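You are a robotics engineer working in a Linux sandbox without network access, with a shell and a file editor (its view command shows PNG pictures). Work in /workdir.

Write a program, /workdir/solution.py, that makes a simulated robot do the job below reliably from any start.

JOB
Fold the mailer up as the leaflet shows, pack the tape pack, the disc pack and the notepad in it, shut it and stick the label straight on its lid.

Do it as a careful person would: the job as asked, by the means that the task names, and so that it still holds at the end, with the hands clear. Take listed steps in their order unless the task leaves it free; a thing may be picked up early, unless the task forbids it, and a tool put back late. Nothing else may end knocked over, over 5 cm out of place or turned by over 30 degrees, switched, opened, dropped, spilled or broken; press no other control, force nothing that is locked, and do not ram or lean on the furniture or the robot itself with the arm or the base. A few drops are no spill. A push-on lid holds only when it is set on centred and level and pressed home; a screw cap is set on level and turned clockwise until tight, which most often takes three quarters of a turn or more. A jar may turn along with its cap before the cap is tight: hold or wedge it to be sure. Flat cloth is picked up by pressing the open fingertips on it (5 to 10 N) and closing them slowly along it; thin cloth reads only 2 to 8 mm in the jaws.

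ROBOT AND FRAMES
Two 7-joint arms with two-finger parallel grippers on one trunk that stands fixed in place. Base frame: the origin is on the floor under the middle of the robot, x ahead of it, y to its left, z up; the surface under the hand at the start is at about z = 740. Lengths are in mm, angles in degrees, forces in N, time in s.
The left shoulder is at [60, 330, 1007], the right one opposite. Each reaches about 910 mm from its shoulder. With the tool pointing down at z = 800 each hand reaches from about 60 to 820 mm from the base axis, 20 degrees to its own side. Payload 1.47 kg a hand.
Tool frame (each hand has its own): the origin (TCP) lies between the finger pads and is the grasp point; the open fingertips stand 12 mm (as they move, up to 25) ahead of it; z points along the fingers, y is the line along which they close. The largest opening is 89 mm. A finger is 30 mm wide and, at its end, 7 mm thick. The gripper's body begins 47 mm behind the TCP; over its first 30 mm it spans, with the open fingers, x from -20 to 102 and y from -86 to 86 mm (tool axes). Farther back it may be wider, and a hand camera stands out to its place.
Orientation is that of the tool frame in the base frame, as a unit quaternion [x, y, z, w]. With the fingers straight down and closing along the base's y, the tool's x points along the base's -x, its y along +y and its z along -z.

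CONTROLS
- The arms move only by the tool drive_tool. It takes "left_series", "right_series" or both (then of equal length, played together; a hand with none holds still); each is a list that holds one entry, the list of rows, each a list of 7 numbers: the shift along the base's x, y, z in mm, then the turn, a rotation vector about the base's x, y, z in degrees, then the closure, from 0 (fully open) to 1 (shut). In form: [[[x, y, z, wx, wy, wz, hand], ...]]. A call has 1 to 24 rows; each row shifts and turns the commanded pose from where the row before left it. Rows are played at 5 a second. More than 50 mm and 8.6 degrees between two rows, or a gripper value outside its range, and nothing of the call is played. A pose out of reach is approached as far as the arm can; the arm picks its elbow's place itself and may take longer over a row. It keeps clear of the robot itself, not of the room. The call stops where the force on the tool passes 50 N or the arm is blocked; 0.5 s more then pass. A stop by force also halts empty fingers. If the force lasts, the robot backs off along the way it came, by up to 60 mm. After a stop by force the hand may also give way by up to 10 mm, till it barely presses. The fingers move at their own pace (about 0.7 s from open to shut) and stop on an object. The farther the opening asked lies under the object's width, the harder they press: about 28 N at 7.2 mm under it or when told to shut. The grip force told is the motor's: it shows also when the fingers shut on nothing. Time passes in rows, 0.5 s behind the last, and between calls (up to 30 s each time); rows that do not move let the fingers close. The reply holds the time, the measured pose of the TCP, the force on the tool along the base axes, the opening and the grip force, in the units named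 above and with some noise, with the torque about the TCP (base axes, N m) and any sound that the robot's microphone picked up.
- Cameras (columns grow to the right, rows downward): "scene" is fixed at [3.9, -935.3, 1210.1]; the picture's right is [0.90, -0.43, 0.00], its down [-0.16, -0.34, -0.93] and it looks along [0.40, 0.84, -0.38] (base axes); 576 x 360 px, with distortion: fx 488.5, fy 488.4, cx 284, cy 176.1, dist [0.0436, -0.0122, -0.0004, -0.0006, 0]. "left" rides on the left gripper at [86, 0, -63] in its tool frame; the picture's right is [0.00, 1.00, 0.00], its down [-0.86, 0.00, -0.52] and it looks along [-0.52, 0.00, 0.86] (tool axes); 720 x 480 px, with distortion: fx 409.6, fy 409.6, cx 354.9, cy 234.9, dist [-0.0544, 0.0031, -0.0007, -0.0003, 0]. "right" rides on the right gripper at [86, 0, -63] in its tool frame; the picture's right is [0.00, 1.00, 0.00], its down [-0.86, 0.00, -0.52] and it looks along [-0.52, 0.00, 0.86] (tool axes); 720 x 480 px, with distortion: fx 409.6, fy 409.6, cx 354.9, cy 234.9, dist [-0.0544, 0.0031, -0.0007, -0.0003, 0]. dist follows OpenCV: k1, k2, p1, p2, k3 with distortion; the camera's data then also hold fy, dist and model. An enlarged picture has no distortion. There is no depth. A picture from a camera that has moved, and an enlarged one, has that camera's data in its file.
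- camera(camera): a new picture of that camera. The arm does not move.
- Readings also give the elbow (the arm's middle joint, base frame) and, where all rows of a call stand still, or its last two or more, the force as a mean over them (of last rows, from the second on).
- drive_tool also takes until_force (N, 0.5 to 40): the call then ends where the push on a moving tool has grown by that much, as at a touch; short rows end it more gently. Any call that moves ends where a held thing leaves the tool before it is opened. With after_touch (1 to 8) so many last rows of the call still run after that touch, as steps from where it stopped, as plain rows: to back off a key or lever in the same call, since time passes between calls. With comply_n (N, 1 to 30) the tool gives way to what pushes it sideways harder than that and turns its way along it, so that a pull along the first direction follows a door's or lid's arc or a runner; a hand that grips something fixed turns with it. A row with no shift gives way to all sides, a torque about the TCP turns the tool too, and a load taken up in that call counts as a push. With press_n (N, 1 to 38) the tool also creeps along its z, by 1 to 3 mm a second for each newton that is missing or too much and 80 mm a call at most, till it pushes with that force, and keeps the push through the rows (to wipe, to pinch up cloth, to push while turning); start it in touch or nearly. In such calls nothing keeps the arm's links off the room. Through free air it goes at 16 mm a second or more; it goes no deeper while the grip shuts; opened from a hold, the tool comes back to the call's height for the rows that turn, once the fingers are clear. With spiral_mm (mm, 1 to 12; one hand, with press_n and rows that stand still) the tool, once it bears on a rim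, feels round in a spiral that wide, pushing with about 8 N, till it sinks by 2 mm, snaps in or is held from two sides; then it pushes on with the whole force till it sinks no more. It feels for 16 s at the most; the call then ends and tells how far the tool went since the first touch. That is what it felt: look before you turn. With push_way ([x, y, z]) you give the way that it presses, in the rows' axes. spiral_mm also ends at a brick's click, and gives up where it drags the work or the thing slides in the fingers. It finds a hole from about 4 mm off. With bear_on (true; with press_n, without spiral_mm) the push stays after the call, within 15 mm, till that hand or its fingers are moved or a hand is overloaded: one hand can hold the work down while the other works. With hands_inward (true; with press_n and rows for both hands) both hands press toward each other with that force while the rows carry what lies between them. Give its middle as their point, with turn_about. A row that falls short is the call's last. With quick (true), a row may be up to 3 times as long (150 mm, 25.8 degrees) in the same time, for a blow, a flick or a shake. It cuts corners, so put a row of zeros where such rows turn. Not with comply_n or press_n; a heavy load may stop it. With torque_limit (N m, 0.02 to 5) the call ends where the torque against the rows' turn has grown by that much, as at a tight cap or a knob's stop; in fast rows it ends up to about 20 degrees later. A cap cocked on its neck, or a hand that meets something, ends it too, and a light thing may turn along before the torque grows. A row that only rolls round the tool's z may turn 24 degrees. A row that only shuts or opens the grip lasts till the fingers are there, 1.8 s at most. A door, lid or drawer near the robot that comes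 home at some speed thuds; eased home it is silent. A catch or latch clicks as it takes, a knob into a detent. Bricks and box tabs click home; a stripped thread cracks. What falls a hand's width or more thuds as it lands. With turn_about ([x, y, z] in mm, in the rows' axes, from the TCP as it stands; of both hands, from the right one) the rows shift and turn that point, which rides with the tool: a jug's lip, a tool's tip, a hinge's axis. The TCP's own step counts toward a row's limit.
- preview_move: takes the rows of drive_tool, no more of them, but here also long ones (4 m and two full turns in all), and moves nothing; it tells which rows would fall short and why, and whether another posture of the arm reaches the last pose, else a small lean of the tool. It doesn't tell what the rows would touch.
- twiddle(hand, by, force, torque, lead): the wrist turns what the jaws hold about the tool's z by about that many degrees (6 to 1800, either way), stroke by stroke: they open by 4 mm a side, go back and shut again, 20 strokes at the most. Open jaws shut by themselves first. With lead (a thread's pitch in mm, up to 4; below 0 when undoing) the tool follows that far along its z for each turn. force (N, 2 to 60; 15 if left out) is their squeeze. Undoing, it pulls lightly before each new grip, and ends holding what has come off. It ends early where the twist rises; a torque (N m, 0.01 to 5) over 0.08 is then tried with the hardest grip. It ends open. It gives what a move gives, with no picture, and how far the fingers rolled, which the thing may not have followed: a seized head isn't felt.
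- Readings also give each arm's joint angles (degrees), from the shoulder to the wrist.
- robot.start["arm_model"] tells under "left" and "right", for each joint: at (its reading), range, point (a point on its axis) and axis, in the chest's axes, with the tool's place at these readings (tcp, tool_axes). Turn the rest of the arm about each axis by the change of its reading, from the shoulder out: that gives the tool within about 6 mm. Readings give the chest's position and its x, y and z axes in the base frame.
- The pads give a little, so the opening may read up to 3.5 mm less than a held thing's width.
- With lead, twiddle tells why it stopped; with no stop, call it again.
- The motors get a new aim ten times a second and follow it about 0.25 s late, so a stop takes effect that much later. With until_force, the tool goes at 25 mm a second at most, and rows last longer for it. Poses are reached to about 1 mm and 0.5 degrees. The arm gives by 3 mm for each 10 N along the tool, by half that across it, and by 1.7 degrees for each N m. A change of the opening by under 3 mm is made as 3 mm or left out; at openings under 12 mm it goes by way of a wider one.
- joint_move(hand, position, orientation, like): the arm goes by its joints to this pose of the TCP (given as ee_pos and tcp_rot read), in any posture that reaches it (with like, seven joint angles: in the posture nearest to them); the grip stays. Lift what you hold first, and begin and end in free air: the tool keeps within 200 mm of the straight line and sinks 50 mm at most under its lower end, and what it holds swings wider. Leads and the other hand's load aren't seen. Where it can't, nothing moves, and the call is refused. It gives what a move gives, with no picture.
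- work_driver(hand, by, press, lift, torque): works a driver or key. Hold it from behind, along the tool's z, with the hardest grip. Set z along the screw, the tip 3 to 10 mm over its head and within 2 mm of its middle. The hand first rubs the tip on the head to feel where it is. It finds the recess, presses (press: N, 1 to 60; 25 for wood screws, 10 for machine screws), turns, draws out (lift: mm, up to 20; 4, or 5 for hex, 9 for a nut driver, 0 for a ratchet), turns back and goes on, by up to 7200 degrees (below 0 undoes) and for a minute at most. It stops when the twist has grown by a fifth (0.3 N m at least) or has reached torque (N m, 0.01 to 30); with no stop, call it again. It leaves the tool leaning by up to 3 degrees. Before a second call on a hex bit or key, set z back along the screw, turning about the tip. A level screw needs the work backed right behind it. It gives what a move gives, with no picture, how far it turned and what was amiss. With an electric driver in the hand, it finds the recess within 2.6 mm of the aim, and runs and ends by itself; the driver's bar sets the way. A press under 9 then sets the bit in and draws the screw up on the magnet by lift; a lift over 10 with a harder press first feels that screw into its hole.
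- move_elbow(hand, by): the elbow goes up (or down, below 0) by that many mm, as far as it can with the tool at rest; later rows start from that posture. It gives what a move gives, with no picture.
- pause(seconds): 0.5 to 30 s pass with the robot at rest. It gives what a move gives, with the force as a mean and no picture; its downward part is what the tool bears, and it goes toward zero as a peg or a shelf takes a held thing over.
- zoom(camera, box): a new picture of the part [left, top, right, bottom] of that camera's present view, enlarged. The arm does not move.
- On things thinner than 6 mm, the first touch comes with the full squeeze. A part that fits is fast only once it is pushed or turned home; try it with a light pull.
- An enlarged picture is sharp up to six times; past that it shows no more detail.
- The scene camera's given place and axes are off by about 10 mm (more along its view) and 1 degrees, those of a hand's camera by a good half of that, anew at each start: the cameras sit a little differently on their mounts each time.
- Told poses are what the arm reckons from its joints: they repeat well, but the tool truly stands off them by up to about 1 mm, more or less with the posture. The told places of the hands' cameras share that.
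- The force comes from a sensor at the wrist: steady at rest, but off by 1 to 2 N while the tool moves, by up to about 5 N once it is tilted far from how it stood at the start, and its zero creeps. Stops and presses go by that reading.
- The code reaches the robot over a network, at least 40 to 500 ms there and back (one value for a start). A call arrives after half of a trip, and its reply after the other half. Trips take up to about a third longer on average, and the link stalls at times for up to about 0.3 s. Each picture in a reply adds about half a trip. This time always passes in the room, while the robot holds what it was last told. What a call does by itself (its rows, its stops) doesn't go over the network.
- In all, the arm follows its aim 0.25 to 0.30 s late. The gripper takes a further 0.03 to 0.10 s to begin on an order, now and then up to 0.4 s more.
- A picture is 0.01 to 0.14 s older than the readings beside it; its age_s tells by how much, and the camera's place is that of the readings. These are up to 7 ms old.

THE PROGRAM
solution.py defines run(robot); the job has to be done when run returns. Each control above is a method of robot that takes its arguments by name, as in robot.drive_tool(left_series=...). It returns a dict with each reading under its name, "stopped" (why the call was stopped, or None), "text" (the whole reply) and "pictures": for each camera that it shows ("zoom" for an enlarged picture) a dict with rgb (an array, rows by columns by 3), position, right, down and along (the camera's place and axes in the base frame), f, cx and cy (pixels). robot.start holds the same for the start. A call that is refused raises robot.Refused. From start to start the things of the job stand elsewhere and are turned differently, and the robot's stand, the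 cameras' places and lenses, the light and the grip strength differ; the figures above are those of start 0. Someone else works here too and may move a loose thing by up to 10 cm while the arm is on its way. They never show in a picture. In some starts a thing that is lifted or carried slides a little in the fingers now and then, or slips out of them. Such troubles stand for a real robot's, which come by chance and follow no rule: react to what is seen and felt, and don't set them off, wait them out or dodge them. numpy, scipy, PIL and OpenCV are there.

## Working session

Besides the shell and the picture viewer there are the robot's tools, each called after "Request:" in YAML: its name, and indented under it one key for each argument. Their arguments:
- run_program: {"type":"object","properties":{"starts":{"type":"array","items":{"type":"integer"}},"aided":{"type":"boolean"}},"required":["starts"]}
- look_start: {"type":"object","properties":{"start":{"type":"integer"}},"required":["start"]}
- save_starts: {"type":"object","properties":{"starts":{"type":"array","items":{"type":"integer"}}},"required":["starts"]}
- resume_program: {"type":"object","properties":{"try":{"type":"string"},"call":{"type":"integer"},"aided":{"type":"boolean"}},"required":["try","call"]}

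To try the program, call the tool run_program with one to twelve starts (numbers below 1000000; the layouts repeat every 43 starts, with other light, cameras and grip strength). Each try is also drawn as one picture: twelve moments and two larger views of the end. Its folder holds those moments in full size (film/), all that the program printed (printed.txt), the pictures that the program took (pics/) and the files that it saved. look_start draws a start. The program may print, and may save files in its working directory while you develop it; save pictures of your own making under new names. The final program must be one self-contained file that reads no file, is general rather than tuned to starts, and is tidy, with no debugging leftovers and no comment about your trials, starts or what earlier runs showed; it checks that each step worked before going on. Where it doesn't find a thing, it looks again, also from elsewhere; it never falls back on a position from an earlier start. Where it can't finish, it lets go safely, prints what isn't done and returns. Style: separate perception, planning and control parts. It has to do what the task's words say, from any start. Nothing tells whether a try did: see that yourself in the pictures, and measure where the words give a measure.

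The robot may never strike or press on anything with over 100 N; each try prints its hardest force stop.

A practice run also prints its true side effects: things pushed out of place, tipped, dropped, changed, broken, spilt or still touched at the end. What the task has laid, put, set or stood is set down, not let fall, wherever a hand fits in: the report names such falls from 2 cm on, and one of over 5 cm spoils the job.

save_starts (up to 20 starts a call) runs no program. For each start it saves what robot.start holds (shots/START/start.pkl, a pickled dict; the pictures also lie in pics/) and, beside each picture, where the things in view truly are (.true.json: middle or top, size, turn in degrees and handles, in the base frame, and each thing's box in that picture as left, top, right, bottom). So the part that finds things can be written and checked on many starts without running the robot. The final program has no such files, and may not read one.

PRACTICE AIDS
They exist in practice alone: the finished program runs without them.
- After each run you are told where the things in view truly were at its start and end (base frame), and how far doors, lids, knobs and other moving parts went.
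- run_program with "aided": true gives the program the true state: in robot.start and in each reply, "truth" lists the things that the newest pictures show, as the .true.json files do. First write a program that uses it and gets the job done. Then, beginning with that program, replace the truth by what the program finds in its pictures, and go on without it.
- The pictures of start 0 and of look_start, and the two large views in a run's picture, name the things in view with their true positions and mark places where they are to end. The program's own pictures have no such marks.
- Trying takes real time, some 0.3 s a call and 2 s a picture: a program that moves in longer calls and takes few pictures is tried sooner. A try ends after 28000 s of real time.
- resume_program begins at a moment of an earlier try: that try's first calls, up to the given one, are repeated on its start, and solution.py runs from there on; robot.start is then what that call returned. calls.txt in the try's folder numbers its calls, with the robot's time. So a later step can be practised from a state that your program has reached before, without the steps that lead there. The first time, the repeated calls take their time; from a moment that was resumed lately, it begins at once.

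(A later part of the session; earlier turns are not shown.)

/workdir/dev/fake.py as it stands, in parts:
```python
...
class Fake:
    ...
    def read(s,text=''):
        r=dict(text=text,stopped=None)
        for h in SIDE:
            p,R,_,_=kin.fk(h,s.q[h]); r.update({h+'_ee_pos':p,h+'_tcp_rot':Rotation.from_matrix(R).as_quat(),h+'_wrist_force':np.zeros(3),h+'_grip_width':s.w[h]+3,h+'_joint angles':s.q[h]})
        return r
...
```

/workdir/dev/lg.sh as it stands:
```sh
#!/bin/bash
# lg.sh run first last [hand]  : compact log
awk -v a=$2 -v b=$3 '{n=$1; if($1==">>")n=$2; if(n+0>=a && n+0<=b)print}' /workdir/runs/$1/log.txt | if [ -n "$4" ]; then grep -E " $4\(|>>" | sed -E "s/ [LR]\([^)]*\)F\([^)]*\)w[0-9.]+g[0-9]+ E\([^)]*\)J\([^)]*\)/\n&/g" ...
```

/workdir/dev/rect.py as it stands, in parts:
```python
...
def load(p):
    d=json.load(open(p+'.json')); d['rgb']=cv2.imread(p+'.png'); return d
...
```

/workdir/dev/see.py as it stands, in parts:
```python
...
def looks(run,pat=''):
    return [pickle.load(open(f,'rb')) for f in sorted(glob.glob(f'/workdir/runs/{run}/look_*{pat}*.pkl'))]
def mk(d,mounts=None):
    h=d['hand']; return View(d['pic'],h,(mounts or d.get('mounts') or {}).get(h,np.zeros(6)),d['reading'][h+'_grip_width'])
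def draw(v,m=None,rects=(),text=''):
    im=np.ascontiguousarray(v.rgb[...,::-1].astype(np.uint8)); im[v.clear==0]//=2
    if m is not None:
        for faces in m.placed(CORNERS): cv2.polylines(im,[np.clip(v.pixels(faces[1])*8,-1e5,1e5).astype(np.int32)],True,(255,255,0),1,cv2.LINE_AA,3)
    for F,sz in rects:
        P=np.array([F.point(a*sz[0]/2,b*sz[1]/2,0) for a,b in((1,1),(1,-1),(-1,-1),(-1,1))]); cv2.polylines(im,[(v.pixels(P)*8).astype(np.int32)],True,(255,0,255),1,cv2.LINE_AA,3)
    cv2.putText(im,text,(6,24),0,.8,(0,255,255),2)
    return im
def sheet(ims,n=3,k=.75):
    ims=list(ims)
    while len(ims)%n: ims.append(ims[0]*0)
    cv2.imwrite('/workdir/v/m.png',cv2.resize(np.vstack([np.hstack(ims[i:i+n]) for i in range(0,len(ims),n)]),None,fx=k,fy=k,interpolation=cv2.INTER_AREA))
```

Request:
run_program:
  starts: [56,72,4,79,50,73]
  aided: true

```text
start 56: the program ran to its end; ended at 120 s after 74 calls; force stops 0; side effects: none; picture: runs/061_start56/film.png
truly, at the start (base frame, mm): mailer middle [348.0, -174.0, 741.0], turned -85.0 degrees; tape pack middle [362.0, 190.0, 756.0], turned -89.0 degrees; mailer inside top [352.0, -174.0, 743.0], turned -85.0 degrees; disc pack middle [462.0, 186.0, 756.0], turned -96.0 degrees; notepad middle [562.0, 182.0, 756.0], turned -87.0 degrees; label middle [347.0, -544.0, 815.0], turned -127.0 degrees; goods board middle [462.0, 186.0, 744.0], turned -92.0 degrees; mailer left inner wall middle [328.0, 44.0, 741.0], turned to 0.0 degrees (shut 90.0, open 0.0); mailer right outer wall middle [362.0, -314.0, 741.0], turned to 0.0 degrees (shut 90.0, open 0.0); mailer left back ear middle [433.0, -38.0, 741.0], turned to 0.0 degrees (shut 90.0, open 0.0); mailer right back ear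 middle [457.0, -292.0, 741.0], turned to 0.0 degrees (shut 90.0, open 0.0); mailer left wall top middle [332.0, 5.0, 741.0], turned to 0.0 degrees (shut 90.0, open 0.0); mailer right wall top middle [365.0, -353.0, 741.0], turned to 0.0 degrees (shut 90.0, open 0.0); mailer left lid wing middle [531.0, -37.0, 741.0], turned to 0.0 degrees (shut 90.0, open 0.0); mailer back wall middle [446.0, -165.0, 741.0], turned to -0.0 degrees (shut 90.0, open 0.0); mailer left outer wall middle [335.0, -35.0, 741.0], turned to 0.0 degrees (shut 90.0, open 0.0)
truly, at the end (base frame, mm): mailer middle [348.0, -174.0, 741.0], turned -85.0 degrees; tape pack middle [362.0, 190.0, 756.0], turned -89.0 degrees; mailer inside top [352.0, -174.0, 743.0], turned -85.0 degrees; disc pack middle [462.0, 186.0, 756.0], turned -96.0 degrees; notepad middle [562.0, 182.0, 756.0], turned -87.0 degrees; label middle [347.0, -544.0, 815.0], turned -127.0 degrees; mailer front wall middle [251.0, -183.0, 741.0], turned to 0.0 degrees (shut 90.0, open 0.0); mailer left front ear middle [240.0, -56.0, 741.0], turned to -0.0 degrees (shut 90.0, open 0.0); mailer right front ear middle [264.0, -310.0, 741.0], turned to 0.0 degrees (shut 90.0, open 0.0); mailer left outer wall middle [335.0, -35.0, 741.0], turned to 0.0 degrees (shut 90.0, open 0.0); mailer left wall top middle [332.0, 5.0, 741.0], turned to 0.0 degrees (shut 90.0, open 0.0); mailer right outer wall middle [362.0, -314.0, 741.0], turned to 0.0 degrees (shut 90.0, open 0.0); mailer back wall middle [446.0, -165.0, 741.0], turned to -0.0 degrees (shut 90.0, open 0.0); mailer left inner wall middle [328.0, 44.0, 741.0], turned to 0.0 degrees (shut 90.0, open 0.0); mailer left back ear middle [433.0, -38.0, 741.0], turned to 0.0 degrees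 (shut 90.0, open 0.0); mailer right wall top middle [365.0, -353.0, 741.0], turned to 0.0 degrees (shut 90.0, open 0.0)
truly, parts that move: mailer left inner wall turns from 90 (shut) to 0 (open) degrees: 0 at the start, 0 to 0 on the way, 0 at the end; mailer right outer wall turns from 90 (shut) to 0 (open) degrees: 0 at the start, 0 to 0 on the way, 0 at the end; mailer left back ear turns from 90 (shut) to 0 (open) degrees: 0 at the start, 0 to 0 on the way, 0 at the end; mailer right back ear turns from 90 (shut) to 0 (open) degrees: 0 at the start, 0 to 0 on the way, 0 at the end; mailer left wall top turns from 90 (shut) to 0 (open) degrees: 0 at the start, 0 to 0 on the way, 0 at the end; mailer right wall top turns from 90 (shut) to 0 (open) degrees: 0 at the start, 0 to 0 on the way, 0 at the end; mailer left lid wing turns from 90 (shut) to 0 (open) degrees: 0 at the start, 0 to 0 on the way, 0 at the end; mailer back wall turns from 90 (shut) to 0 (open) degrees: -0 at the start, -0 to -0 on the way, -0 at the end
FAILED 73 Failure the mailer is not where it was ['take_up_front_wall', 'insist', 'lift_front_wall', 'push_away', 'hover']

start 72: the program ran to its end; ended at 852 s after 434 calls; force stops 0; side effects: none; picture: runs/061_start72/film.png
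truly, at the start (base frame, mm): mailer middle [351.0, -157.0, 741.0], turned -58.0 degrees; tape pack middle [314.0, 238.0, 756.0], turned -86.0 degrees; mailer inside top [354.0, -154.0, 743.0], turned -58.0 degrees; disc pack middle [414.0, 241.0, 756.0], turned -93.0 degrees; notepad middle [514.0, 243.0, 756.0], turned -84.0 degrees; label middle [306.0, -452.0, 815.0], turned -115.0 degrees; mailer right outer wall middle [425.0, -275.0, 741.0], turned to 0.0 degrees (shut 90.0, open 0.0); mailer right wall top middle [446.0, -309.0, 741.0], turned to 0.0 degrees (shut 90.0, open 0.0); mailer right back ear middle [500.0, -214.0, 741.0], turned to 0.0 degrees (shut 90.0, open 0.0); mailer right front ear middle [336.0, -316.0, 741.0], turned to -0.0 degrees (shut 90.0, open 0.0); mailer right inner wall middle [467.0, -342.0, 741.0], turned to 0.0 degrees (shut 90.0, open 0.0); mailer back wall middle [434.0, -105.0, 741.0], turned to -0.0 degrees (shut 90.0, open 0.0); mailer front wall middle [268.0, -208.0, 741.0], turned to 0.0 degrees (shut 90.0, open 0.0); mailer left lid wing middle [452.0, 48.0, 741.0], turned to 0.0 degrees (shut 90.0, open 0.0); goods board middle [414.0, 241.0, 744.0], turned -89.0 degrees; mailer left back ear middle [365.0, 3.0, 741.0], turned to 0.0 degrees (shut 90.0, open 0.0)
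truly, at the end (base frame, mm): label middle [469.0, -96.0, 814.0], turned -90.0 degrees; cream t-shirt middle [556.0, 499.0, 775.0], its own corners (two of the hem, then the upper outer ends) [[524.0, 487.0, 753.0], [550.0, 481.0, 746.0], [614.0, 413.0, 746.0], [528.0, 599.0, 747.0]], the middle of its top edge [599.0, 516.0, 747.0], 21% lying open; plywood tub middle [555.0, 500.0, 780.0], turned -90.0 degrees; goods board middle [414.0, 241.0, 744.0], turned -89.0 degrees; label feeder middle [339.0, -468.0, 777.0], turned -115.0 degrees
truly, parts that move: mailer right outer wall turns from 90 (shut) to 0 (open) degrees: 0 at the start, 0 to 90.3 on the way, 89.6 at the end; mailer right wall top turns from 90 (shut) to 0 (open) degrees: 0 at the start, 0 to 97.7 on the way, 91.9 at the end; mailer right back ear turns from 90 (shut) to 0 (open) degrees: 0 at the start, -6.8 to 149.3 on the way, 89.6 at the end; mailer right front ear turns from 90 (shut) to 0 (open) degrees: -0 at the start, -36.1 to 140.8 on the way, 89.5 at the end; mailer right inner wall turns from 90 (shut) to 0 (open) degrees: 0 at the start, 0 to 108 on the way, 87.5 at the end; mailer back wall turns from 90 (shut) to 0 (open) degrees: -0 at the start, -0 to 144.8 on the way, 90.7 at the end; mailer front wall turns from 90 (shut) to 0 (open) degrees: 0 at the start, 0 to 150.3 on the way, 89.4 at the end; mailer left lid wing turns from 90 (shut) to 0 (open) degrees: 0 at the start, -0.4 to 157 on the way, 92.7 at the end
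DONE 10

start 4: the program ran to its end; ended at 834 s after 389 calls; force stops 0; side effects: none; picture: runs/061_start4/film.png
truly, at the start (base frame, mm): mailer middle [543.0, -29.0, 741.0], turned -111.0 degrees; tape pack middle [490.0, 289.0, 756.0], turned 6.0 degrees; mailer inside top [547.0, -30.0, 743.0], turned -111.0 degrees; disc pack middle [484.0, 389.0, 756.0], turned -1.0 degrees; notepad middle [478.0, 489.0, 756.0], turned 8.0 degrees; label middle [501.0, -437.0, 815.0], turned -70.0 degrees; goods board middle [484.0, 389.0, 744.0], turned 3.0 degrees; mailer left inner wall middle [623.0, 175.0, 741.0], turned to 0.0 degrees (shut 90.0, open 0.0); mailer left front ear middle [500.0, 125.0, 741.0], turned to -0.0 degrees (shut 90.0, open 0.0); mailer left wall top middle [609.0, 139.0, 741.0], turned to 0.0 degrees (shut 90.0, open 0.0); mailer right front ear middle [407.0, -113.0, 741.0], turned to -0.0 degrees (shut 90.0, open 0.0); mailer left outer wall middle [594.0, 102.0, 741.0], turned to 0.0 degrees (shut 90.0, open 0.0); mailer front wall middle [452.0, 7.0, 741.0], turned to 0.0 degrees (shut 90.0, open 0.0); mailer right outer wall middle [493.0, -159.0, 741.0], turned to 0.0 degrees (shut 90.0, open 0.0); mailer right wall top middle [478.0, -196.0, 741.0], turned to 0.0 degrees (shut 90.0, open 0.0); mailer right inner wall middle [464.0, -233.0, 741.0], turned to 0.0 degrees (shut 90.0, open 0.0)
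truly, at the end (base frame, mm): label middle [464.0, -88.0, 814.0], turned -90.0 degrees; goods board middle [484.0, 389.0, 744.0], turned 3.0 degrees; cream t-shirt middle [706.0, 598.0, 775.0], its own corners (two of the hem, then the upper outer ends) [[674.0, 587.0, 753.0], [700.0, 580.0, 746.0], [764.0, 512.0, 746.0], [679.0, 698.0, 747.0]], the middle of its top edge [750.0, 615.0, 747.0], 21% lying open; sponge middle [180.0, 688.0, 876.0]; label feeder middle [536.0, -424.0, 777.0], turned -70.0 degrees; plywood tub middle [705.0, 600.0, 780.0], turned -90.0 degrees
truly, parts that move: mailer left inner wall turns from 90 (shut) to 0 (open) degrees: 0 at the start, 0 to 109.2 on the way, 90.3 at the end; mailer left front ear turns from 90 (shut) to 0 (open) degrees: -0 at the start, -35.4 to 141.9 on the way, 89.5 at the end; mailer left wall top turns from 90 (shut) to 0 (open) degrees: 0 at the start, 0 to 98.1 on the way, 89.1 at the end; mailer right front ear turns from 90 (shut) to 0 (open) degrees: -0 at the start, -35.4 to 140.8 on the way, 89.5 at the end; mailer left outer wall turns from 90 (shut) to 0 (open) degrees: 0 at the start, 0 to 90.1 on the way, 89.6 at the end; mailer front wall turns from 90 (shut) to 0 (open) degrees: 0 at the start, 0 to 150.1 on the way, 89.4 at the end; mailer right outer wall turns from 90 (shut) to 0 (open) degrees: 0 at the start, 0 to 90.3 on the way, 89.6 at the end; mailer right wall top turns from 90 (shut) to 0 (open) degrees: 0 at the start, 0 to 98.1 on the way, 91.1 at the end
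DONE 10

start 79: the program ran to its end; ended at 784 s after 397 calls; force stops 0; side effects: none; picture: runs/061_start79/film.png
truly, at the start (base frame, mm): mailer middle [461.0, 3.0, 741.0], turned -97.0 degrees; tape pack middle [366.0, 363.0, 756.0], turned -84.0 degrees; mailer inside top [465.0, 3.0, 743.0], turned -97.0 degrees; disc pack middle [466.0, 368.0, 756.0], turned -91.0 degrees; notepad middle [566.0, 372.0, 756.0], turned -82.0 degrees; label middle [422.0, -345.0, 815.0], turned -123.0 degrees; goods board middle [466.0, 368.0, 744.0], turned -87.0 degrees; mailer right outer wall middle [443.0, -135.0, 741.0], turned to 0.0 degrees (shut 90.0, open 0.0); mailer left inner wall middle [489.0, 221.0, 741.0], turned to 0.0 degrees (shut 90.0, open 0.0); mailer right wall top middle [438.0, -175.0, 741.0], turned to 0.0 degrees (shut 90.0, open 0.0); mailer right back ear middle [540.0, -136.0, 741.0], turned to 0.0 degrees (shut 90.0, open 0.0); mailer left wall top middle [484.0, 182.0, 741.0], turned to 0.0 degrees (shut 90.0, open 0.0); mailer right front ear middle [349.0, -111.0, 741.0], turned to -0.0 degrees (shut 90.0, open 0.0); mailer right inner wall middle [433.0, -214.0, 741.0], turned to 0.0 degrees (shut 90.0, open 0.0); mailer back wall middle [558.0, -9.0, 741.0], turned to -0.0 degrees (shut 90.0, open 0.0); mailer front wall middle [364.0, 16.0, 741.0], turned to 0.0 degrees (shut 90.0, open 0.0)
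truly, at the end (base frame, mm): label middle [469.0, -59.0, 814.0], turned -89.0 degrees; goods board middle [466.0, 368.0, 744.0], turned -87.0 degrees; cream t-shirt middle [656.0, 648.0, 775.0], its own corners (two of the hem, then the upper outer ends) [[624.0, 637.0, 753.0], [650.0, 630.0, 746.0], [714.0, 562.0, 746.0], [629.0, 748.0, 747.0]], the middle of its top edge [700.0, 665.0, 747.0], 21% lying open; label feeder middle [453.0, -365.0, 777.0], turned -123.0 degrees; plywood tub middle [655.0, 650.0, 780.0], turned -90.0 degrees; mailer left wall top middle [469.0, 60.0, 815.0], turned to 89.7 degrees (shut 90.0, open 0.0)
truly, parts that move: mailer right outer wall turns from 90 (shut) to 0 (open) degrees: 0 at the start, 0 to 90.3 on the way, 89.6 at the end; mailer left inner wall turns from 90 (shut) to 0 (open) degrees: 0 at the start, 0 to 108.9 on the way, 89.7 at the end; mailer right wall top turns from 90 (shut) to 0 (open) degrees: 0 at the start, 0 to 97.8 on the way, 91.3 at the end; mailer right back ear turns from 90 (shut) to 0 (open) degrees: 0 at the start, -6.1 to 149.6 on the way, 89.6 at the end; mailer left wall top turns from 90 (shut) to 0 (open) degrees: 0 at the start, 0 to 98.6 on the way, 89.7 at the end; mailer right front ear turns from 90 (shut) to 0 (open) degrees: -0 at the start, -33.7 to 139.5 on the way, 89.5 at the end; mailer right inner wall turns from 90 (shut) to 0 (open) degrees: 0 at the start, 0 to 107.7 on the way, 88.2 at the end; mailer back wall turns from 90 (shut) to 0 (open) degrees: -0 at the start, -0 to 144.5 on the way, 90.7 at the end
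DONE 10

start 50: the program ran to its end; ended at 695 s after 351 calls; force stops 0; side effects: parcel left side is still touched; parcel left inner is still touched; picture: runs/061_start50/film.png
truly, at the start (base frame, mm): mailer middle [559.0, -56.0, 741.0], turned -82.0 degrees; tape pack middle [496.0, 293.0, 756.0], turned -90.0 degrees; mailer inside top [563.0, -55.0, 743.0], turned -82.0 degrees; disc pack middle [596.0, 288.0, 756.0], turned -97.0 degrees; notepad middle [696.0, 284.0, 756.0], turned -88.0 degrees; label middle [534.0, -423.0, 815.0], turned -109.0 degrees; mailer right front ear middle [481.0, -196.0, 741.0], turned to -0.0 degrees (shut 90.0, open 0.0); mailer left inner wall middle [528.0, 161.0, 741.0], turned to 0.0 degrees (shut 90.0, open 0.0); mailer front wall middle [462.0, -70.0, 741.0], turned to 0.0 degrees (shut 90.0, open 0.0); mailer left wall top middle [533.0, 122.0, 741.0], turned to 0.0 degrees (shut 90.0, open 0.0); mailer left front ear middle [445.0, 57.0, 741.0], turned to -0.0 degrees (shut 90.0, open 0.0); mailer left outer wall middle [539.0, 83.0, 741.0], turned to 0.0 degrees (shut 90.0, open 0.0); mailer right outer wall middle [579.0, -195.0, 741.0], turned to 0.0 degrees (shut 90.0, open 0.0); mailer right wall top middle [585.0, -234.0, 741.0], turned to 0.0 degrees (shut 90.0, open 0.0); goods board middle [596.0, 288.0, 744.0], turned -93.0 degrees; mailer right inner wall middle [590.0, -273.0, 741.0], turned to 0.0 degrees (shut 90.0, open 0.0)
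truly, at the end (base frame, mm): mailer middle [454.0, -271.0, 742.0], turned -57.0 degrees; tape pack middle [454.0, -68.0, 781.0], turned -89.0 degrees; mailer inside top [457.0, -269.0, 743.0], turned -57.0 degrees; disc pack middle [475.0, -67.0, 765.0], turned -179.0 degrees; notepad middle [474.0, -68.0, 748.0], turned -180.0 degrees; label middle [510.0, -407.0, 785.0], turned -108.0 degrees; mailer left front ear middle [371.0, -205.0, 777.0], turned to 89.6 degrees (shut 90.0, open 0.0); mailer left wall top middle [400.0, -187.0, 814.0], turned to 92.7 degrees (shut 90.0, open 0.0); mailer left outer wall middle [398.0, -184.0, 778.0], turned to 89.7 degrees (shut 90.0, open 0.0); mailer left inner wall middle [402.0, -189.0, 778.0], turned to 87.7 degrees (shut 90.0, open 0.0); mailer left back ear middle [429.0, -168.0, 777.0], turned to 89.6 degrees (shut 90.0, open 0.0); mailer left lid wing middle [430.0, -180.0, 871.0], turned to 95.4 degrees (shut 90.0, open 0.0); mailer right lid wing middle [565.0, -342.0, 874.0], turned to 0.4 degrees (shut 90.0, open 0.0); mailer front wall middle [402.0, -304.0, 778.0], turned to 89.5 degrees (shut 90.0, open 0.0); mailer back wall middle [506.0, -238.0, 778.0], turned to 89.2 degrees (shut 90.0, open 0.0); mailer lid middle [501.0, -241.0, 874.0], turned to 7.4 degrees (shut 90.0, open 0.0)
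truly, parts that move: mailer right front ear turns from 90 (shut) to 0 (open) degrees: -0 at the start, -35.3 to 141.3 on the way, 89.5 at the end; mailer left inner wall turns from 90 (shut) to 0 (open) degrees: 0 at the start, 0 to 108.7 on the way, 87.7 at the end; mailer front wall turns from 90 (shut) to 0 (open) degrees: 0 at the start, 0 to 150.1 on the way, 89.5 at the end; mailer left wall top turns from 90 (shut) to 0 (open) degrees: 0 at the start, 0 to 97.9 on the way, 92.7 at the end; mailer left front ear turns from 90 (shut) to 0 (open) degrees: -0 at the start, -35.3 to 139.8 on the way, 89.6 at the end; mailer left outer wall turns from 90 (shut) to 0 (open) degrees: 0 at the start, 0 to 90.4 on the way, 89.7 at the end; mailer right outer wall turns from 90 (shut) to 0 (open) degrees: 0 at the start, 0 to 90.3 on the way, 89.6 at the end; mailer right wall top turns from 90 (shut) to 0 (open) degrees: 0 at the start, 0 to 97.7 on the way, 90.1 at the end
FAILED 350 Failure a move was out of reach ['shut', 'insist', 'tuck_in', 'crease_flap_and_wings', 'crease_wing', 'move', 'move_both']

start 73: the program ran to its end; ended at 841 s after 442 calls; force stops 0; side effects: none; picture: runs/061_start73/film.png
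truly, at the start (base frame, mm): mailer middle [459.0, -111.0, 741.0], turned -82.0 degrees; tape pack middle [402.0, 243.0, 756.0], turned -87.0 degrees; mailer inside top [463.0, -111.0, 743.0], turned -82.0 degrees; disc pack middle [502.0, 244.0, 756.0], turned -94.0 degrees; notepad middle [602.0, 245.0, 756.0], turned -85.0 degrees; label middle [359.0, -534.0, 815.0], turned -64.0 degrees; mailer left inner wall middle [430.0, 106.0, 741.0], turned to 0.0 degrees (shut 90.0, open 0.0); goods board middle [502.0, 244.0, 744.0], turned -90.0 degrees; mailer left wall top middle [435.0, 67.0, 741.0], turned to 0.0 degrees (shut 90.0, open 0.0); mailer left outer wall middle [440.0, 27.0, 741.0], turned to 0.0 degrees (shut 90.0, open 0.0); mailer left back ear middle [538.0, 28.0, 741.0], turned to 0.0 degrees (shut 90.0, open 0.0); mailer left front ear middle [346.0, 2.0, 741.0], turned to -0.0 degrees (shut 90.0, open 0.0); mailer front wall middle [362.0, -125.0, 741.0], turned to 0.0 degrees (shut 90.0, open 0.0); mailer right front ear middle [380.0, -251.0, 741.0], turned to -0.0 degrees (shut 90.0, open 0.0); mailer left lid wing middle [636.0, 33.0, 741.0], turned to 0.0 degrees (shut 90.0, open 0.0); mailer right outer wall middle [478.0, -250.0, 741.0], turned to 0.0 degrees (shut 90.0, open 0.0)
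truly, at the end (base frame, mm): mailer middle [466.0, -69.0, 741.0], turned -89.0 degrees; label middle [342.0, -603.0, 782.0], turned 62.0 degrees; mailer lid middle [467.0, -68.0, 812.0], turned to 91.4 degrees (shut 90.0, open 0.0); mailer left wall top middle [465.0, 32.0, 815.0], turned to 88.7 degrees (shut 90.0, open 0.0); mailer back wall middle [527.0, -68.0, 778.0], turned to 90.7 degrees (shut 90.0, open 0.0); mailer right wall top middle [467.0, -169.0, 814.0], turned to 92.7 degrees (shut 90.0, open 0.0); mailer left lid wing middle [466.0, 22.0, 785.0], turned to 92.6 degrees (shut 90.0, open 0.0); mailer right lid wing middle [469.0, -159.0, 785.0], turned to 92.4 degrees (shut 90.0, open 0.0); mailer left inner wall middle [465.0, 28.0, 779.0], turned to 90.7 degrees (shut 90.0, open 0.0); mailer left outer wall middle [465.0, 35.0, 778.0], turned to 89.6 degrees (shut 90.0, open 0.0); mailer right inner wall middle [467.0, -165.0, 778.0], turned to 86.7 degrees (shut 90.0, open 0.0); mailer right outer wall middle [467.0, -172.0, 778.0], turned to 89.6 degrees (shut 90.0, open 0.0); mailer tuck flap middle [407.0, -69.0, 777.0], turned to 88.2 degrees (shut 90.0, open 0.0); mailer front wall middle [404.0, -69.0, 778.0], turned to 89.4 degrees (shut 90.0, open 0.0); mailer right front ear middle [433.0, -169.0, 777.0], turned to 89.5 degrees (shut 90.0, open 0.0); cream t-shirt middle [656.0, 499.0, 775.0], its own corners (two of the hem, then the upper outer ends) [[624.0, 487.0, 753.0], [650.0, 481.0, 746.0], [714.0, 413.0, 746.0], [628.0, 599.0, 747.0]], the middle of its top edge [699.0, 516.0, 747.0], 21% lying open
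truly, parts that move: mailer left inner wall turns from 90 (shut) to 0 (open) degrees: 0 at the start, 0 to 108.2 on the way, 90.7 at the end; mailer left wall top turns from 90 (shut) to 0 (open) degrees: 0 at the start, 0 to 98.4 on the way, 88.7 at the end; mailer left outer wall turns from 90 (shut) to 0 (open) degrees: 0 at the start, 0 to 90.2 on the way, 89.6 at the end; mailer left back ear turns from 90 (shut) to 0 (open) degrees: 0 at the start, -18.8 to 147.6 on the way, 89.6 at the end; mailer left front ear turns from 90 (shut) to 0 (open) degrees: -0 at the start, -32 to 141.2 on the way, 89.5 at the end; mailer front wall turns from 90 (shut) to 0 (open) degrees: 0 at the start, 0 to 149.3 on the way, 89.4 at the end; mailer right front ear turns from 90 (shut) to 0 (open) degrees: -0 at the start, -32 to 139.9 on the way, 89.5 at the end; mailer left lid wing turns from 90 (shut) to 0 (open) degrees: 0 at the start, -0.9 to 157.2 on the way, 92.6 at the end
FAILED 441 Failure the label was not found ['lay', 'fetch', 'peel', 'approach', 'find', 'search']
```

```bash
cd /workdir; python3 dev/rep.py 061; grep -v "^[0-9]* take_stock" runs/061_start56/log.txt | cut -c1-150 | sed -n 1,26p
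```

```text
start4 ag>=0.68 err<=2.6 90/88 81/82 79/77 90/87 72/72 73/71 72/71 91/90 77/76 90/92 | bel (array([-1.7, -0.2]), '0.5') | ['CK 10 389 t 834.0 box 463,-67 1']
     316 SEE tuck_in ag 0.98 err [ 0.5 -0.3] 0.0 moved -8,-1 lid 77/76
     331 GLIMPSE None
     L elbow max y (393, 1262, '210pick')  None  (([-0.1,  1.5]), '2.0') L: R:j3=-111@358withdraw
start50 ag>=0.65 err<=3.1 88/85 82/83 80/80 90/87 72/73 71/70 73/72 90/89 12/11 | [] | ['CK 7 261 t 496.8 box 470,-67 1']
     264 SEE crease_flap_ ag 0.97 err [-1.   0.4] -0.3 moved -9,-212 lid 12/11
     >> 273 left hand out of reach, approached as far as the arm can: row 10 (row 10: the arm would meet the robot's body; short by 2.0 mm and 3.0 degrees)
     273 RETRY left a move was out of reach
     >> 276 left hand out of reach, approached as far as the arm can: row 1 (row 1: the arm would meet the robot's body; short by 12.0 mm and 0.0 degrees)
     278 RETRY right a move was out of reach
     286 SEE insist ag 0.92 err [-1.4 -1. ] 0.1 moved 8,3 lid 8/8 flap 14/16
     >> 303 stopped in row 4 (right hand): the held thing left the tool; the commanded pose is now the measured one
     >> 313 right hand out of reach, approached as far as the arm can: row 6 (row 6: the arm is stretched; short by 12.0 mm and 3.0 degrees)
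     313 RETRY left a move was out of reach
     318 RETRY right a move was out of reach
     >> 320 right hand out of reach, approached as far as the arm can: row 1 (row 1: the arm is stretched; short by 9.0 mm and 0.0 degrees)
     325 SEE insist ag 0.92 err [-1.4 -1. ] -0.5 moved -10,9 lid 7/8 flap 16/16
start56 ag>=0.00 err<=2.3  | [] | ['CK 0 31 t 48.3 box 348,-174 5']
     27 SPOT take_stock label None
     39 SEE push_away ag 0.00 err [-0.1 -0.1] -0.2 moved 0,0
     39 RETRY left the mailer is not where it was
     43 RETRY right the mailer is not where it was
     56 SEE push_away ag 0.00 err [-1.6  0.5] -0.2 moved 0,0
     56 RETRY left the mailer is not where it was
     60 RETRY right the mailer is not where it was
     73 SEE push_away ag 0.00 err [-2.1  0.9] -0.2 moved 0,0
     FAILED the mailer is not where it was
     L elbow max y (341, 1278, '3take_stock*')  L: R:
start72 ag>=0.68 err<=4.1 91/88 81/82 78/76 90/87 73/74 74/72 73/71 91/90 84/87 118/92 | label (array([0.2, 0.5]), '0.0') | ['CK 10 434 t 852.2 box 468,-70 0']
     27 SPOT take_stock label None
     46 SEE push_away ag 1.00 err [-1.3  0.2] -0.2 moved 46,-2
     73 RETRY left the right hand has no hold of the front wall
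     75 RETRY right the right hand has no hold of the front wall
     186 SEE fold_ears ag 0.71 err [-4.   1.1] -0.3 moved 5,-1 back 74/72 lid -1/-1
     319 SEE crease_flap_ ag 0.89 err [-3.6 -0.2] -0.1 moved 2,0 lid 0/-0
     L elbow max y (372, 1287, '72lift_front_w')  (([-3.,  0.]), '-0.5')  (([-3. , -0.1]), '1.0') L: R:
start73 ag>=0.65 err<=2.9 87/85 82/82 80/79 89/87 74/74 74/74 73/71 90/89 81/79 84/92 90/92 | [] | ['CK 8 379 t 747.6 box 466,-69 1']
     27 SPOT take_stock label None
     58 RETRY left the right hand has no hold of the front wall
     60 RETRY right the right hand has no hold of the front wall
     >> 83 stopped in row 5 (right hand): the held thing left the tool; the commanded pose is now the measured one
     287 CONF tape pack None
     >> 374 stopped in row 3 (right hand): the held thing left the tool; the commanded pose is now the measured one
     387 GLIMPSE None
     406 GLIMPSE None
     413 SPOT find label None
     417 SPOT find label None
     421 SPOT find label None
     425 SPOT find label None
start79 ag>=0.65 err<=4.4 89/87 81/82 79/77 90/87 73/73 74/72 71/70 90/89 79/77 84/92 84/92 90/92 | el (array([ 1. , -0.6]), '-0.5') | ['CK 10 397 t 783.5 box 468,-39 1']
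     27 SPOT take_stock tape pack None
     27 SPOT take_stock tape pack None
     27 SPOT take_stock tape pack None
     27 SPOT take_stock tape pack None
     100 SEE fold_ears ag 0.65 err [-4.1  1.5] 0.4 moved 3,-1 back 79/77 lid -0/0
     >> 318 stopped in row 3 (right hand): the held thing left the tool; the commanded pose is now the measured one
     >> 335 stopped in row 3 (right hand): the held thing left the tool; the commanded pose is now the measured one
     L elbow max y (374, 1259, '150raise_side')  (([-1.5,  0. ]), '-1.0')  (([-0.1,  1.5]), '2.0') L: R:
27 SPOT take_stock notepad (array([-0.4, -1.3]), '-0.5')
27 SPOT take_stock disc pack (array([-0.6, -1.3]), '-1.5')
27 SPOT take_stock tape pack (array([ 0.1, -0.6]), '-0.5')
27 SPOT take_stock label None
31 SPOT take_stock label (array([-0.6,  0.4]), '0.0')
mounts {'left': array([ 0.9,  0.2,  6. , -0.3,  0.1,  0.1]), 'right': array([-1.1,  1.1,  2.2, -0.4,  0.1, -0.5])} ag 0.9980145598941098
CK 0 31 t 48.3 box 348,-174 5
== take_up_front_wall
32 push_away R(29,-245,310)F(1,0,1)w88.8g0 E(27,-299,1301)J(-35,-19,7,120,20,89,-121)  
33 push_away* R(79,-255,310)F(0,0,0)w88.8g0 E(38,-312,1303)J(-23,-15,9,117,2,79,-105)  
34 push_away* L(-122,28,322)F(0,0,0)w88.8g0 E(87,253,1293)J(63,6,12,93,-7,80,-9)  
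35 push_away L(-121,28,152)F(0,0,1)w44.3g0 E(99,232,1286)J(62,11,12,113,-10,56,-5)  
36 push_away L(-121,28,152)F(0,0,0)w44.3g0 E(99,233,1286)J(62,11,12,113,-10,56,-5)  
37 SEE push_away ag 1.00 err [0.8 1.4] -0.1 moved -1,-2
38 push_away L(-120,28,9)F(0,0,0)w44.3g0 E(129,173,1250)J(63,25,10,119,-18,36,2)  
39 SEE push_away ag 0.00 err [-0.1 -0.1] -0.2 moved 0,0
39 RETRY left the mailer is not where it was
40 letgo L(-120,28,9)F(0,0,0)w64.5g0 E(129,173,1250)J(63,25,10,119,-18,36,2)  
41 letgo L(-130,29,93)F(0,0,0)w64.5g0 E(110,211,1275)J(62,16,13,117,-13,47,-1)  
42 letgo L(-129,28,309)F(0,0,0)w64.5g0 E(87,254,1293)J(60,6,16,94,-8,80,-7)  
43 letgo* L(155,582,310)F(0,0,0)w64.5g0 E(36,312,1303)J(-23,-16,8,116,2,79,-100)  
43 RETRY right the mailer is not where it was
44 letgo R(79,-255,310)F(0,0,0)w88.8g0 E(38,-312,1303)J(-23,-15,9,117,2,78,-105)  
45 letgo* R(79,-255,310)F(0,0,0)w88.8g0 E(38,-312,1303)J(-23,-15,9,117,2,78,-105)  
46 insist* L(10,114,316)F(0,0,0)w64.5g0 E(97,285,1299)J(21,1,33,98,-1,81,150)  
47 insist L(10,115,324)F(0,0,0)w88.8g0 E(95,286,1299)J(21,1,33,98,0,81,149)  
```

```bash
cd /workdir; W=170 bash dev/lg.sh 061_start50 255 266; echo; W=190 bash dev/lg.sh 061_start73 44 58; cat dev/see.py | head -20
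```

```text
255 put L(-16,0,37)F(0,0,0)w54.7g0 E(229,232,1232)J(24,32,24,106,-17,46,-33)  
256 put L(-32,0,97)F(0,0,0)w54.7g0 E(200,247,1256)J(22,24,27,107,-13,52,-34)  
257 put L(-60,80,130)F(0,-1,0)w54.7g0 E(128,287,1294)J(14,6,29,124,-4,51,-44)  
258 lies_inside L(-60,80,310)F(0,0,0)w54.7g0 E(91,297,1301)J(14,-2,28,101,1,80,-48)  
259 lies_inside* L(-20,54,300)F(0,0,0)w54.7g0 E(135,275,1290)J(28,8,14,92,-2,81,134)  
260 lies_inside L(-20,54,255)F(0,0,1)w88.8g0 E(136,274,1289)J(28,9,14,100,-2,72,134)  
261 SPOT lies_inside tape pack (array([-1.2,  2.8]), '0.0')
262 crease_flap_ L(-20,55,310)F(0,0,0)w88.8g0 E(134,275,1290)J(28,8,14,92,-2,80,134)  
263 crease_flap_* L(10,114,324)F(0,0,0)w88.8g0 E(128,289,1294)J(24,5,11,93,-1,82,126)  
264 SEE crease_flap_ ag 0.97 err [-1.   0.4] -0.3 moved -9,-212 lid 12/11
265 crease_flap_* L(-60,240,322)F(0,0,0)w88.8g0 E(-39,143,1216)J(-48,-47,77,91,46,99,159)  M(-1,0,2) -0 t0
266 crease_flap_ L(-60,240,240)F(0,0,0)w0.0g20 E(-61,137,1198)J(-45,-51,80,102,50,91,156)  

44 lift_front_w L(42,-28,9)F(0,0,1)w0.0g21 E(278,197,1159)J(30,49,9,82,28,55,71)  M(0,-1,1) 0 t0
45 lift_front_w L(42,-29,9)F(-3,11,31)w0.0g20 E(277,197,1161)J(30,49,10,82,28,54,71)  M(1,-1,1) 0 t0
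46 pry_front_wa R(-109,-27,1)F(-13,0,12)w47.2g8 E(108,-302,1299)J(16,1,15,159,-7,16,-60)  M(1,-1,2) 0 t0
47 pry_front_wa R(-106,-30,6)F(-13,-1,0)w46.4g7 E(104,-304,1300)J(16,0,15,159,-6,17,-61) F=4 M(4,-3,2) 0 t0
48 pry_front_wa R(-103,-30,20)F(-14,-1,0)w46.8g7 E(90,-307,1302)J(16,-3,15,158,-3,21,-64) F=15 M(5,-3,2) 0 t0
49 pry_front_wa R(-82,-28,42)F(0,0,0)w43.9g0 E(82,-310,1303)J(16,-5,14,155,-3,24,-65) F=4 M(9,-4,1) 0 t0
50 pry_front_wa R(-57,-28,44)F(0,0,0)w43.9g0 E(101,-306,1301)J(15,-1,13,150,-4,25,-66)  
51 scoop_front_ R(-108,-28,9)F(0,-1,0)w70.3g0 E(104,-303,1300)J(15,0,15,160,-8,15,-59)  
52 scoop_front_ R(-57,-28,51)F(0,0,0)w18.4g0 E(94,-308,1302)J(15,-2,14,150,-4,27,-65)  M(13,-4,1) 0 t0
53 scoop_front_ R(-61,-28,47)F(0,-1,0)w0.0g21 E(109,-305,1299)J(15,1,13,146,0,34,-70)  
54 lift_front_w L(45,-27,19)F(0,0,0)w0.0g21 E(277,198,1162)J(30,49,9,81,28,56,72)  M(7,-2,2) 0 t0
55 lift_front_w R(-61,-28,48)F(0,0,0)w0.0g21 E(108,-305,1300)J(15,0,13,146,0,34,-70)  
56 lift_front_w L(36,180,120)F(0,0,0)w0.0g21 E(122,298,1296)J(26,3,2,131,20,39,66)  
57 lift_front_w L(36,180,310)F(0,0,0)w0.0g21 E(74,322,1304)J(24,-7,2,110,13,69,75)  
58 lift_front_w* L(63,527,310)F(0,0,0)w0.0g21 E(38,309,1303)J(-25,-15,11,115,3,80,30)  
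58 RETRY left the right hand has no hold of the front wall
import sys,pickle,glob,time; sys.path.insert(0,'/workdir/dev')
for _f in sorted(glob.glob('/workdir/src/*.py')): exec(open(_f).read())
np.set_printoptions(precision=1,suppress=True,linewidth=200)
def looks(run,pat=''):
    return [pickle.load(open(f,'rb')) for f in sorted(glob.glob(f'/workdir/runs/{run}/look_*{pat}*.pkl'))]
def mk(d,mounts=None):
    h=d['hand']; return View(d['pic'],h,(mounts or d.get('mounts') or {}).get(h,np.zeros(6)),d['reading'][h+'_grip_width'])
def draw(v,m=None,rects=(),text=''):
    im=np.ascontiguousarray(v.rgb[...,::-1].astype(np.uint8)); im[v.clear==0]//=2
    if m is not None:
        for faces in m.placed(CORNERS): cv2.polylines(im,[np.clip(v.pixels(faces[1])*8,-1e5,1e5).astype(np.int32)],True,(255,255,0),1,cv2.LINE_AA,3)
    for F,sz in rects:
        P=np.array([F.point(a*sz[0]/2,b*sz[1]/2,0) for a,b in((1,1),(1,-1),(-1,-1),(-1,1))]); cv2.polylines(im,[(v.pixels(P)*8).astype(np.int32)],True,(255,0,255),1,cv2.LINE_AA,3)
    cv2.putText(im,text,(6,24),0,.8,(0,255,255),2)
    return im
def sheet(ims,n=3,k=.75):
    ims=list(ims)
    while len(ims)%n: ims.append(ims[0]*0)
    cv2.imwrite('/workdir/v/m.png',cv2.resize(np.vstack([np.hstack(ims[i:i+n]) for i in range(0,len(ims),n)]),None,fx=k,fy=k,interpolation=cv2.INTER_AREA))
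```

```bash
cd /workdir; ls runs/061_start50/ | grep look | tail -12 | tr '\n' ' '; grep -n "M(" runs/061_start50/log.txt | awk -F: '$1>200' | sed -E 's/^[0-9]+:([0-9]+ [a-z_*]+).*(M\(.*)/\1 \2/' | tail -22 | tr '\n' ';'; python3 - <<'E'
exec(open('dev/see.py').read())
L=looks('061_start50'); ims=[]
for d in L:
    pass
fs=sorted(glob.glob('runs/061_start50/look_*'))
for f in fs:
    n=int(f.split('look_')[1][:3])
    if 240<=n<=264: d=pickle.load(open(f,'rb')); ims.append(draw(mk(d),text=str(n))); print(n,d['T'].get('mailer',{}).get('centre'),'mailer' in d['seen'],d['reading']['time'])
fs=sorted(glob.glob('runs/061_start56/look_039*')); d=pickle.load(open(fs[0],'rb')); ims.append(draw(mk(d),text='56'))
sheet(ims[-6:],3,.6)
E
```

```text
look_221_lies_inside.pkl look_225_pick.pkl look_227_pick.pkl look_241_lies_inside.pkl look_245_pick.pkl look_247_pick.pkl look_261_lies_inside.pkl look_264_crease_flap_.pkl look_286_insist.pkl look_290_crease_flap_.pkl look_325_insist.pkl look_328_crease_flap_.pkl 272 crease_flap M(4,3,2) -3 t0;273 crease_flap M(4,3,2) -4 t0;274 letgo M(6,1,2) -4 t0;280 letgo M(7,2,1) -4 t0;287 insist* M(-1,-1,1) 0 t0;291 crease_flap_* M(-1,-1,1) -0 t0;296 take_wall M(1,6,1) -1 t0;298 crease_wing M(4,6,1) -2 t0;299 crease_wing M(4,5,1) -2 t0;302 leave_wall M(4,7,1) -2 t0;303 leave_wall M(-10,10,1) -0 t0;312 take_wall M(-11,8,2) -0 t0;313 crease_wing M(-11,7,2) -0 t0;314 letgo M(-11,8,2) -0 t0;315 letgo M(-11,8,1) -0 t0;326 insist* M(-1,-1,1) -1 t0;329 crease_flap_* M(-2,-1,1) -1 t0;334 take_wall M(0,1,2) -1 t0;336 crease_wing M(0,0,2) -1 t0;338 crease_wing M(0,1,2) -1 t0;340 leave_wall M(0,1,1) -1 t0;349 take_wall M(0,-1,2) 0 t0;241 [463.0, -280.0, 742.0] True 462.6
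245 [463.0, -280.0, 742.0] True 470.4
247 [463.0, -280.0, 742.0] True 473.3
261 [462.0, -280.0, 742.0] True 496.8
264 [462.0, -280.0, 742.0] True 499.4
```

View /workdir/v/m.png

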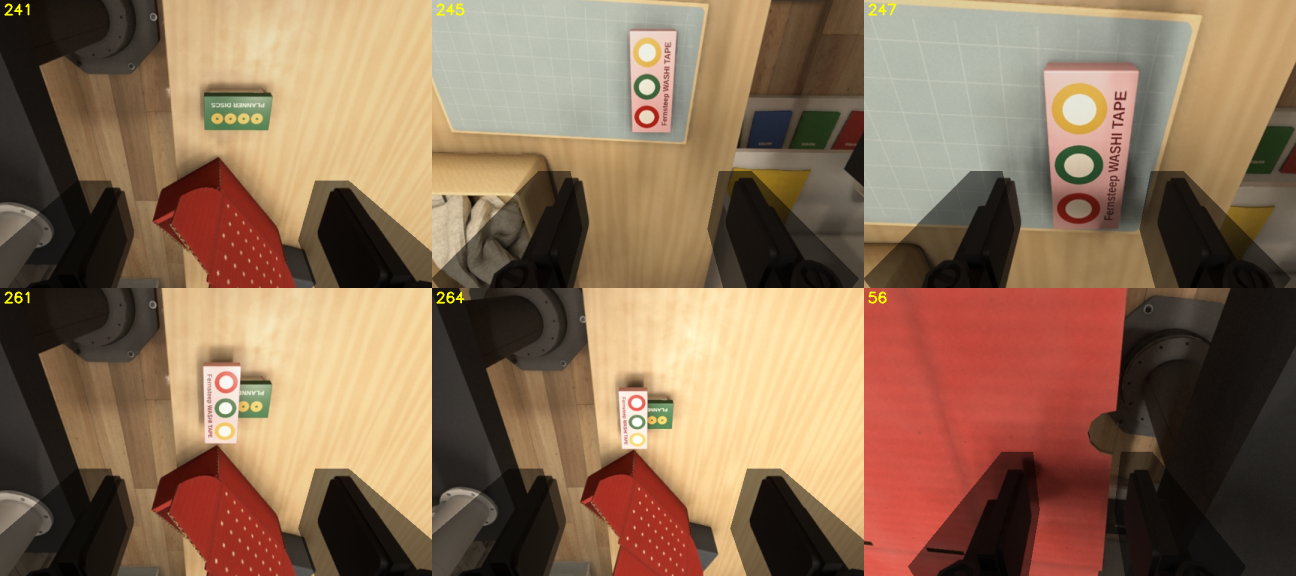

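```bash
cd /workdir; W=175 bash dev/lg.sh 061_start50 196 222; grep -E "CK [56]" runs/061_start50/log.txt
```

```text
196 carry L(-4,101,19)F(-2,3,7)w9.6g28 E(192,266,1266)J(20,20,18,129,-31,26,-116)  M(-2,1,1) 0 t0
197 fold_right_s L(-3,100,19)F(-1,0,0)w25.7g0 E(193,265,1265)J(20,20,18,128,-31,26,-117)  
198 fold_right_s L(-26,101,126)F(0,1,0)w25.7g0 E(113,292,1297)J(16,3,25,130,-14,39,-129)  
199 fold_right_s L(-26,100,310)F(0,0,0)w25.7g0 E(62,307,1304)J(16,-8,24,110,-5,68,-139)  
200 fold_right_s* L(10,114,312)F(0,0,0)w25.7g0 E(130,287,1293)J(25,6,10,92,-1,82,125)  
201 fold_right_s L(10,114,324)F(0,0,0)w88.8g0 E(131,287,1293)J(25,6,10,92,-1,83,125)  
202 SEE fold_right_s ag 0.88 err [-1.5 -1.6] -0.6 moved 0,3 lid 1/1
203 pick* L(204,321,314)F(0,0,0)w88.8g0 E(269,300,1217)J(6,35,11,52,-16,96,-74)  M(-2,-2,1) -1 t0
204 pick L(229,319,188)F(0,0,0)w76.1g0 E(281,305,1205)J(4,38,10,67,-16,78,-71)  
205 SPOT pick notepad (array([ 0.4, -1.1]), '0.5')
206 pick L(231,348,53)F(-1,0,0)w76.1g0 E(302,317,1179)J(1,45,9,79,-18,60,-70)  
207 CONF notepad ('0.63', array([-0.5,  0.5,  0. ]))
208 pick L(231,347,38)F(0,0,0)w76.1g0 E(306,315,1174)J(2,46,8,79,-19,59,-69)  
209 pick L(231,347,20)F(0,-1,0)w76.1g0 E(310,316,1168)J(1,47,8,80,-19,56,-69)  
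210 pick L(231,347,20)F(0,-1,0)w52.1g17 E(310,316,1167)J(1,47,8,80,-19,56,-69)  
211 pick L(231,348,44)F(-1,0,-1)w52.1g17 E(302,317,1179)J(1,45,9,79,-18,59,-70)  
212 put L(-4,-1,117)F(-6,9,14)w52.1g17 E(196,262,1263)J(15,22,35,110,-27,47,-115) B=91 Lid=12 lLW=10 M(-1,-210,21) 20 t10
213 put L(4,0,17)F(0,0,0)w52.1g17 E(240,238,1225)J(20,34,28,110,-37,38,-107) Lid=10 lLW=8 lWT=95 lIW=85 M(-9,-213,2) 35 t0
214 put L(4,0,6)F(-1,0,1)w52.1g17 E(245,235,1220)J(21,35,27,110,-38,37,-106)  
215 put L(4,0,6)F(-1,0,0)w62.4g0 E(245,235,1220)J(21,35,27,110,-38,37,-106)  
216 put L(-4,0,90)F(0,0,0)w62.4g0 E(210,255,1253)J(17,25,33,110,-30,45,-112)  
217 put L(-60,81,130)F(-1,0,0)w62.4g0 E(104,292,1299)J(6,1,39,131,-12,41,-125) rWT=92 
218 lies_inside L(-60,80,310)F(0,0,0)w62.4g0 E(50,300,1303)J(7,-9,36,110,-1,70,-136)  
219 lies_inside* L(-20,54,301)F(0,0,0)w62.4g0 E(134,275,1290)J(29,8,14,92,-2,80,133)  
220 lies_inside L(-20,55,255)F(0,0,0)w88.8g0 E(136,274,1289)J(29,9,14,100,-2,72,134)  
221 SPOT lies_inside notepad (array([-1.4,  2.8]), '-1.5')
222 pick L(-21,53,309)F(0,0,0)w88.8g0 E(134,275,1290)J(29,8,14,92,-2,80,134)  
CK 5 171 t 326.9 box 451,-99 0
CK 6 202 t 388.8 box 470,-67 1
```

```bash
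cd /workdir; for r in 061_start73 061_start72 061_start4 061_start79 061_start50 059_start65 059_start63 059_start58 059_start78; do echo $r; grep -B1 -E "pry_front" runs/$r/log.txt | sed -E 's/ E\([^)]*\)J\([^)]*\)//; s/w[0-9.]+g[0-9]+//; s/ t0//; s/pry_front_wa //; s/lift_front_w //' | tr -s ' ' | tr '\n' ';' ; echo; done | cut -c1-620
```

```text
061_start73
45 L(42,-29,9)F(-3,11,31) M(1,-1,1) 0;46 R(-109,-27,1)F(-13,0,12) M(1,-1,2) 0;47 R(-106,-30,6)F(-13,-1,0) F=4 M(4,-3,2) 0;48 R(-103,-30,20)F(-14,-1,0) F=15 M(5,-3,2) 0;49 R(-82,-28,42)F(0,0,0) F=4 M(9,-4,1) 0;50 R(-57,-28,44)F(0,0,0) ;--;81 L(42,-29,8)F(-3,11,30) ;82 R(-109,-28,2)F(-13,0,11) M(2,-3,1) -1; >> 83 stopped in row 5 (right hand): the held thing left the tool; the commanded pose is now the measured one;83 R(-108,-29,3)F(-2,-2,2) M(3,-4,1) -1;84 R(-103,-29,11)F(-13,-2,1) F=12 M(6,-5,1) -1;85 R(-95,-30,29)F(-16,-2,4) F=28 ;86 R(-77,-28,47)F(-5,0,1) F=52 M(6,-5,2) -1;
061_start72
60 L(42,-30,9)F(2,12,32) M(-2,-3,2) -0;61 R(-112,-27,1)F(-13,2,11) M(-2,-3,1) -0;62 R(-109,-28,7)F(-13,-2,0) F=4 M(1,-5,2) -0;63 R(-106,-28,21)F(-15,-1,0) F=16 ;64 R(-82,-28,40)F(0,0,0) F=3 M(5,-5,1) -0;65 R(-57,-28,43)F(0,0,0) ;--;96 L(42,-30,9)F(1,13,33) M(-2,-2,2) 1;97 R(-112,-28,1)F(-13,-1,10) M(-2,-2,1) 1;98 R(-108,-28,8)F(-13,-3,1) F=8 M(2,-3,2) -0;99 R(-104,-28,21)F(-15,-3,1) F=19 ;100 R(-94,-28,41)F(-15,-2,6) F=36 M(2,-3,1) -0;101 R(-74,-28,55)F(-5,0,2) F=59 M(3,-4,1) -0;
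061_start4
41 L(42,-28,10)F(-6,3,29) ;42 R(-108,-27,1)F(-12,-3,8) M(3,0,1) 0;43 R(-105,-28,8)F(-13,0,0) F=5 M(5,1,2) 0;44 R(-102,-28,21)F(-15,-2,0) F=16 M(5,0,2) 0;45 R(-92,-28,41)F(-15,-3,5) F=33 M(5,0,1) 0;46 R(-77,-28,59)F(-11,-3,8) F=52 M(6,0,1) 0;
061_start79
41 L(42,-28,9)F(-6,7,34) M(-1,1,2) 0;42 R(-109,-27,2)F(-12,-2,7) M(2,1,2) 0;43 R(-105,-28,8)F(-12,0,0) F=5 M(5,0,2) 0;44 R(-102,-29,22)F(-14,-1,0) F=16 ;45 R(-93,-28,42)F(-15,-4,6) F=34 M(5,0,1) 0;46 R(-78,-28,58)F(-12,-5,9) F=51 ;
061_start50
41 L(43,-28,9)F(-3,9,29) M(-1,-1,2) -0;42 R(-109,-28,2)F(-13,0,8) M(0,-1,2) -0;43 R(-105,-29,7)F(-10,0,0) F=4 M(4,-3,2) -0;44 R(-102,-29,20)F(-15,-2,1) F=14 M(5,-3,2) -0;45 R(-93,-29,40)F(-18,-2,7) F=32 M(5,-3,1) -0;46 R(-77,-29,59)F(-12,-3,9) F=52 ;
059_start65
44 L(42,-28,12)F(-1,2,25) ;45 R(-110,-27,1)F(-13,-2,5) M(0,0,1) -0;46 R(-108,-27,9)F(-13,0,0) F=6 M(3,1,2) 1;47 R(-104,-28,23)F(-14,-2,1) F=17 ;48 R(-95,-28,42)F(-14,-4,6) F=34 M(3,1,1) 1;49 R(-79,-27,59)F(-11,-4,8) F=52 ;
059_start63
48 L(42,-30,10)F(1,14,32) M(-1,-4,2) -0;49 R(-112,-27,1)F(-14,-2,12) M(-1,-5,1) -0;50 R(-108,-28,7)F(-13,-2,0) F=4 M(2,-7,2) -0;51 R(-105,-28,20)F(-15,-1,0) F=15 M(3,-6,2) -0;52 R(-96,-28,40)F(-16,-2,5) F=32 M(3,-6,1) -0;53 R(-80,-28,58)F(-12,-2,9) F=52 ;
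059_start58
48 L(43,-30,9)F(1,10,24) M(-1,-2,2) 0;49 R(-110,-28,2)F(-12,-1,9) M(-1,-3,2) 0;50 R(-108,-28,7)F(-11,0,0) F=4 M(2,-4,2) -1;51 R(-105,-28,21)F(-15,-1,0) F=15 M(3,-4,2) -1;52 R(-95,-28,41)F(-16,0,6) F=33 M(3,-4,1) -1;53 R(-79,-28,59)F(-12,-1,9) F=52 ;
059_start78
47 L(42,-29,10)F(0,14,34) M(-1,0,2) 0;48 R(-111,-28,2)F(-13,0,10) M(-1,0,1) 0;49 R(-108,-29,7)F(-12,-3,0) F=4 M(2,-3,2) -1;50 R(-105,-29,21)F(-15,-2,0) F=15 M(3,-2,2) -1;51 R(-96,-29,40)F(-17,-2,6) F=32 M(3,-3,1) -1;52 R(-80,-29,59)F(-12,-1,9) F=52 ;
```

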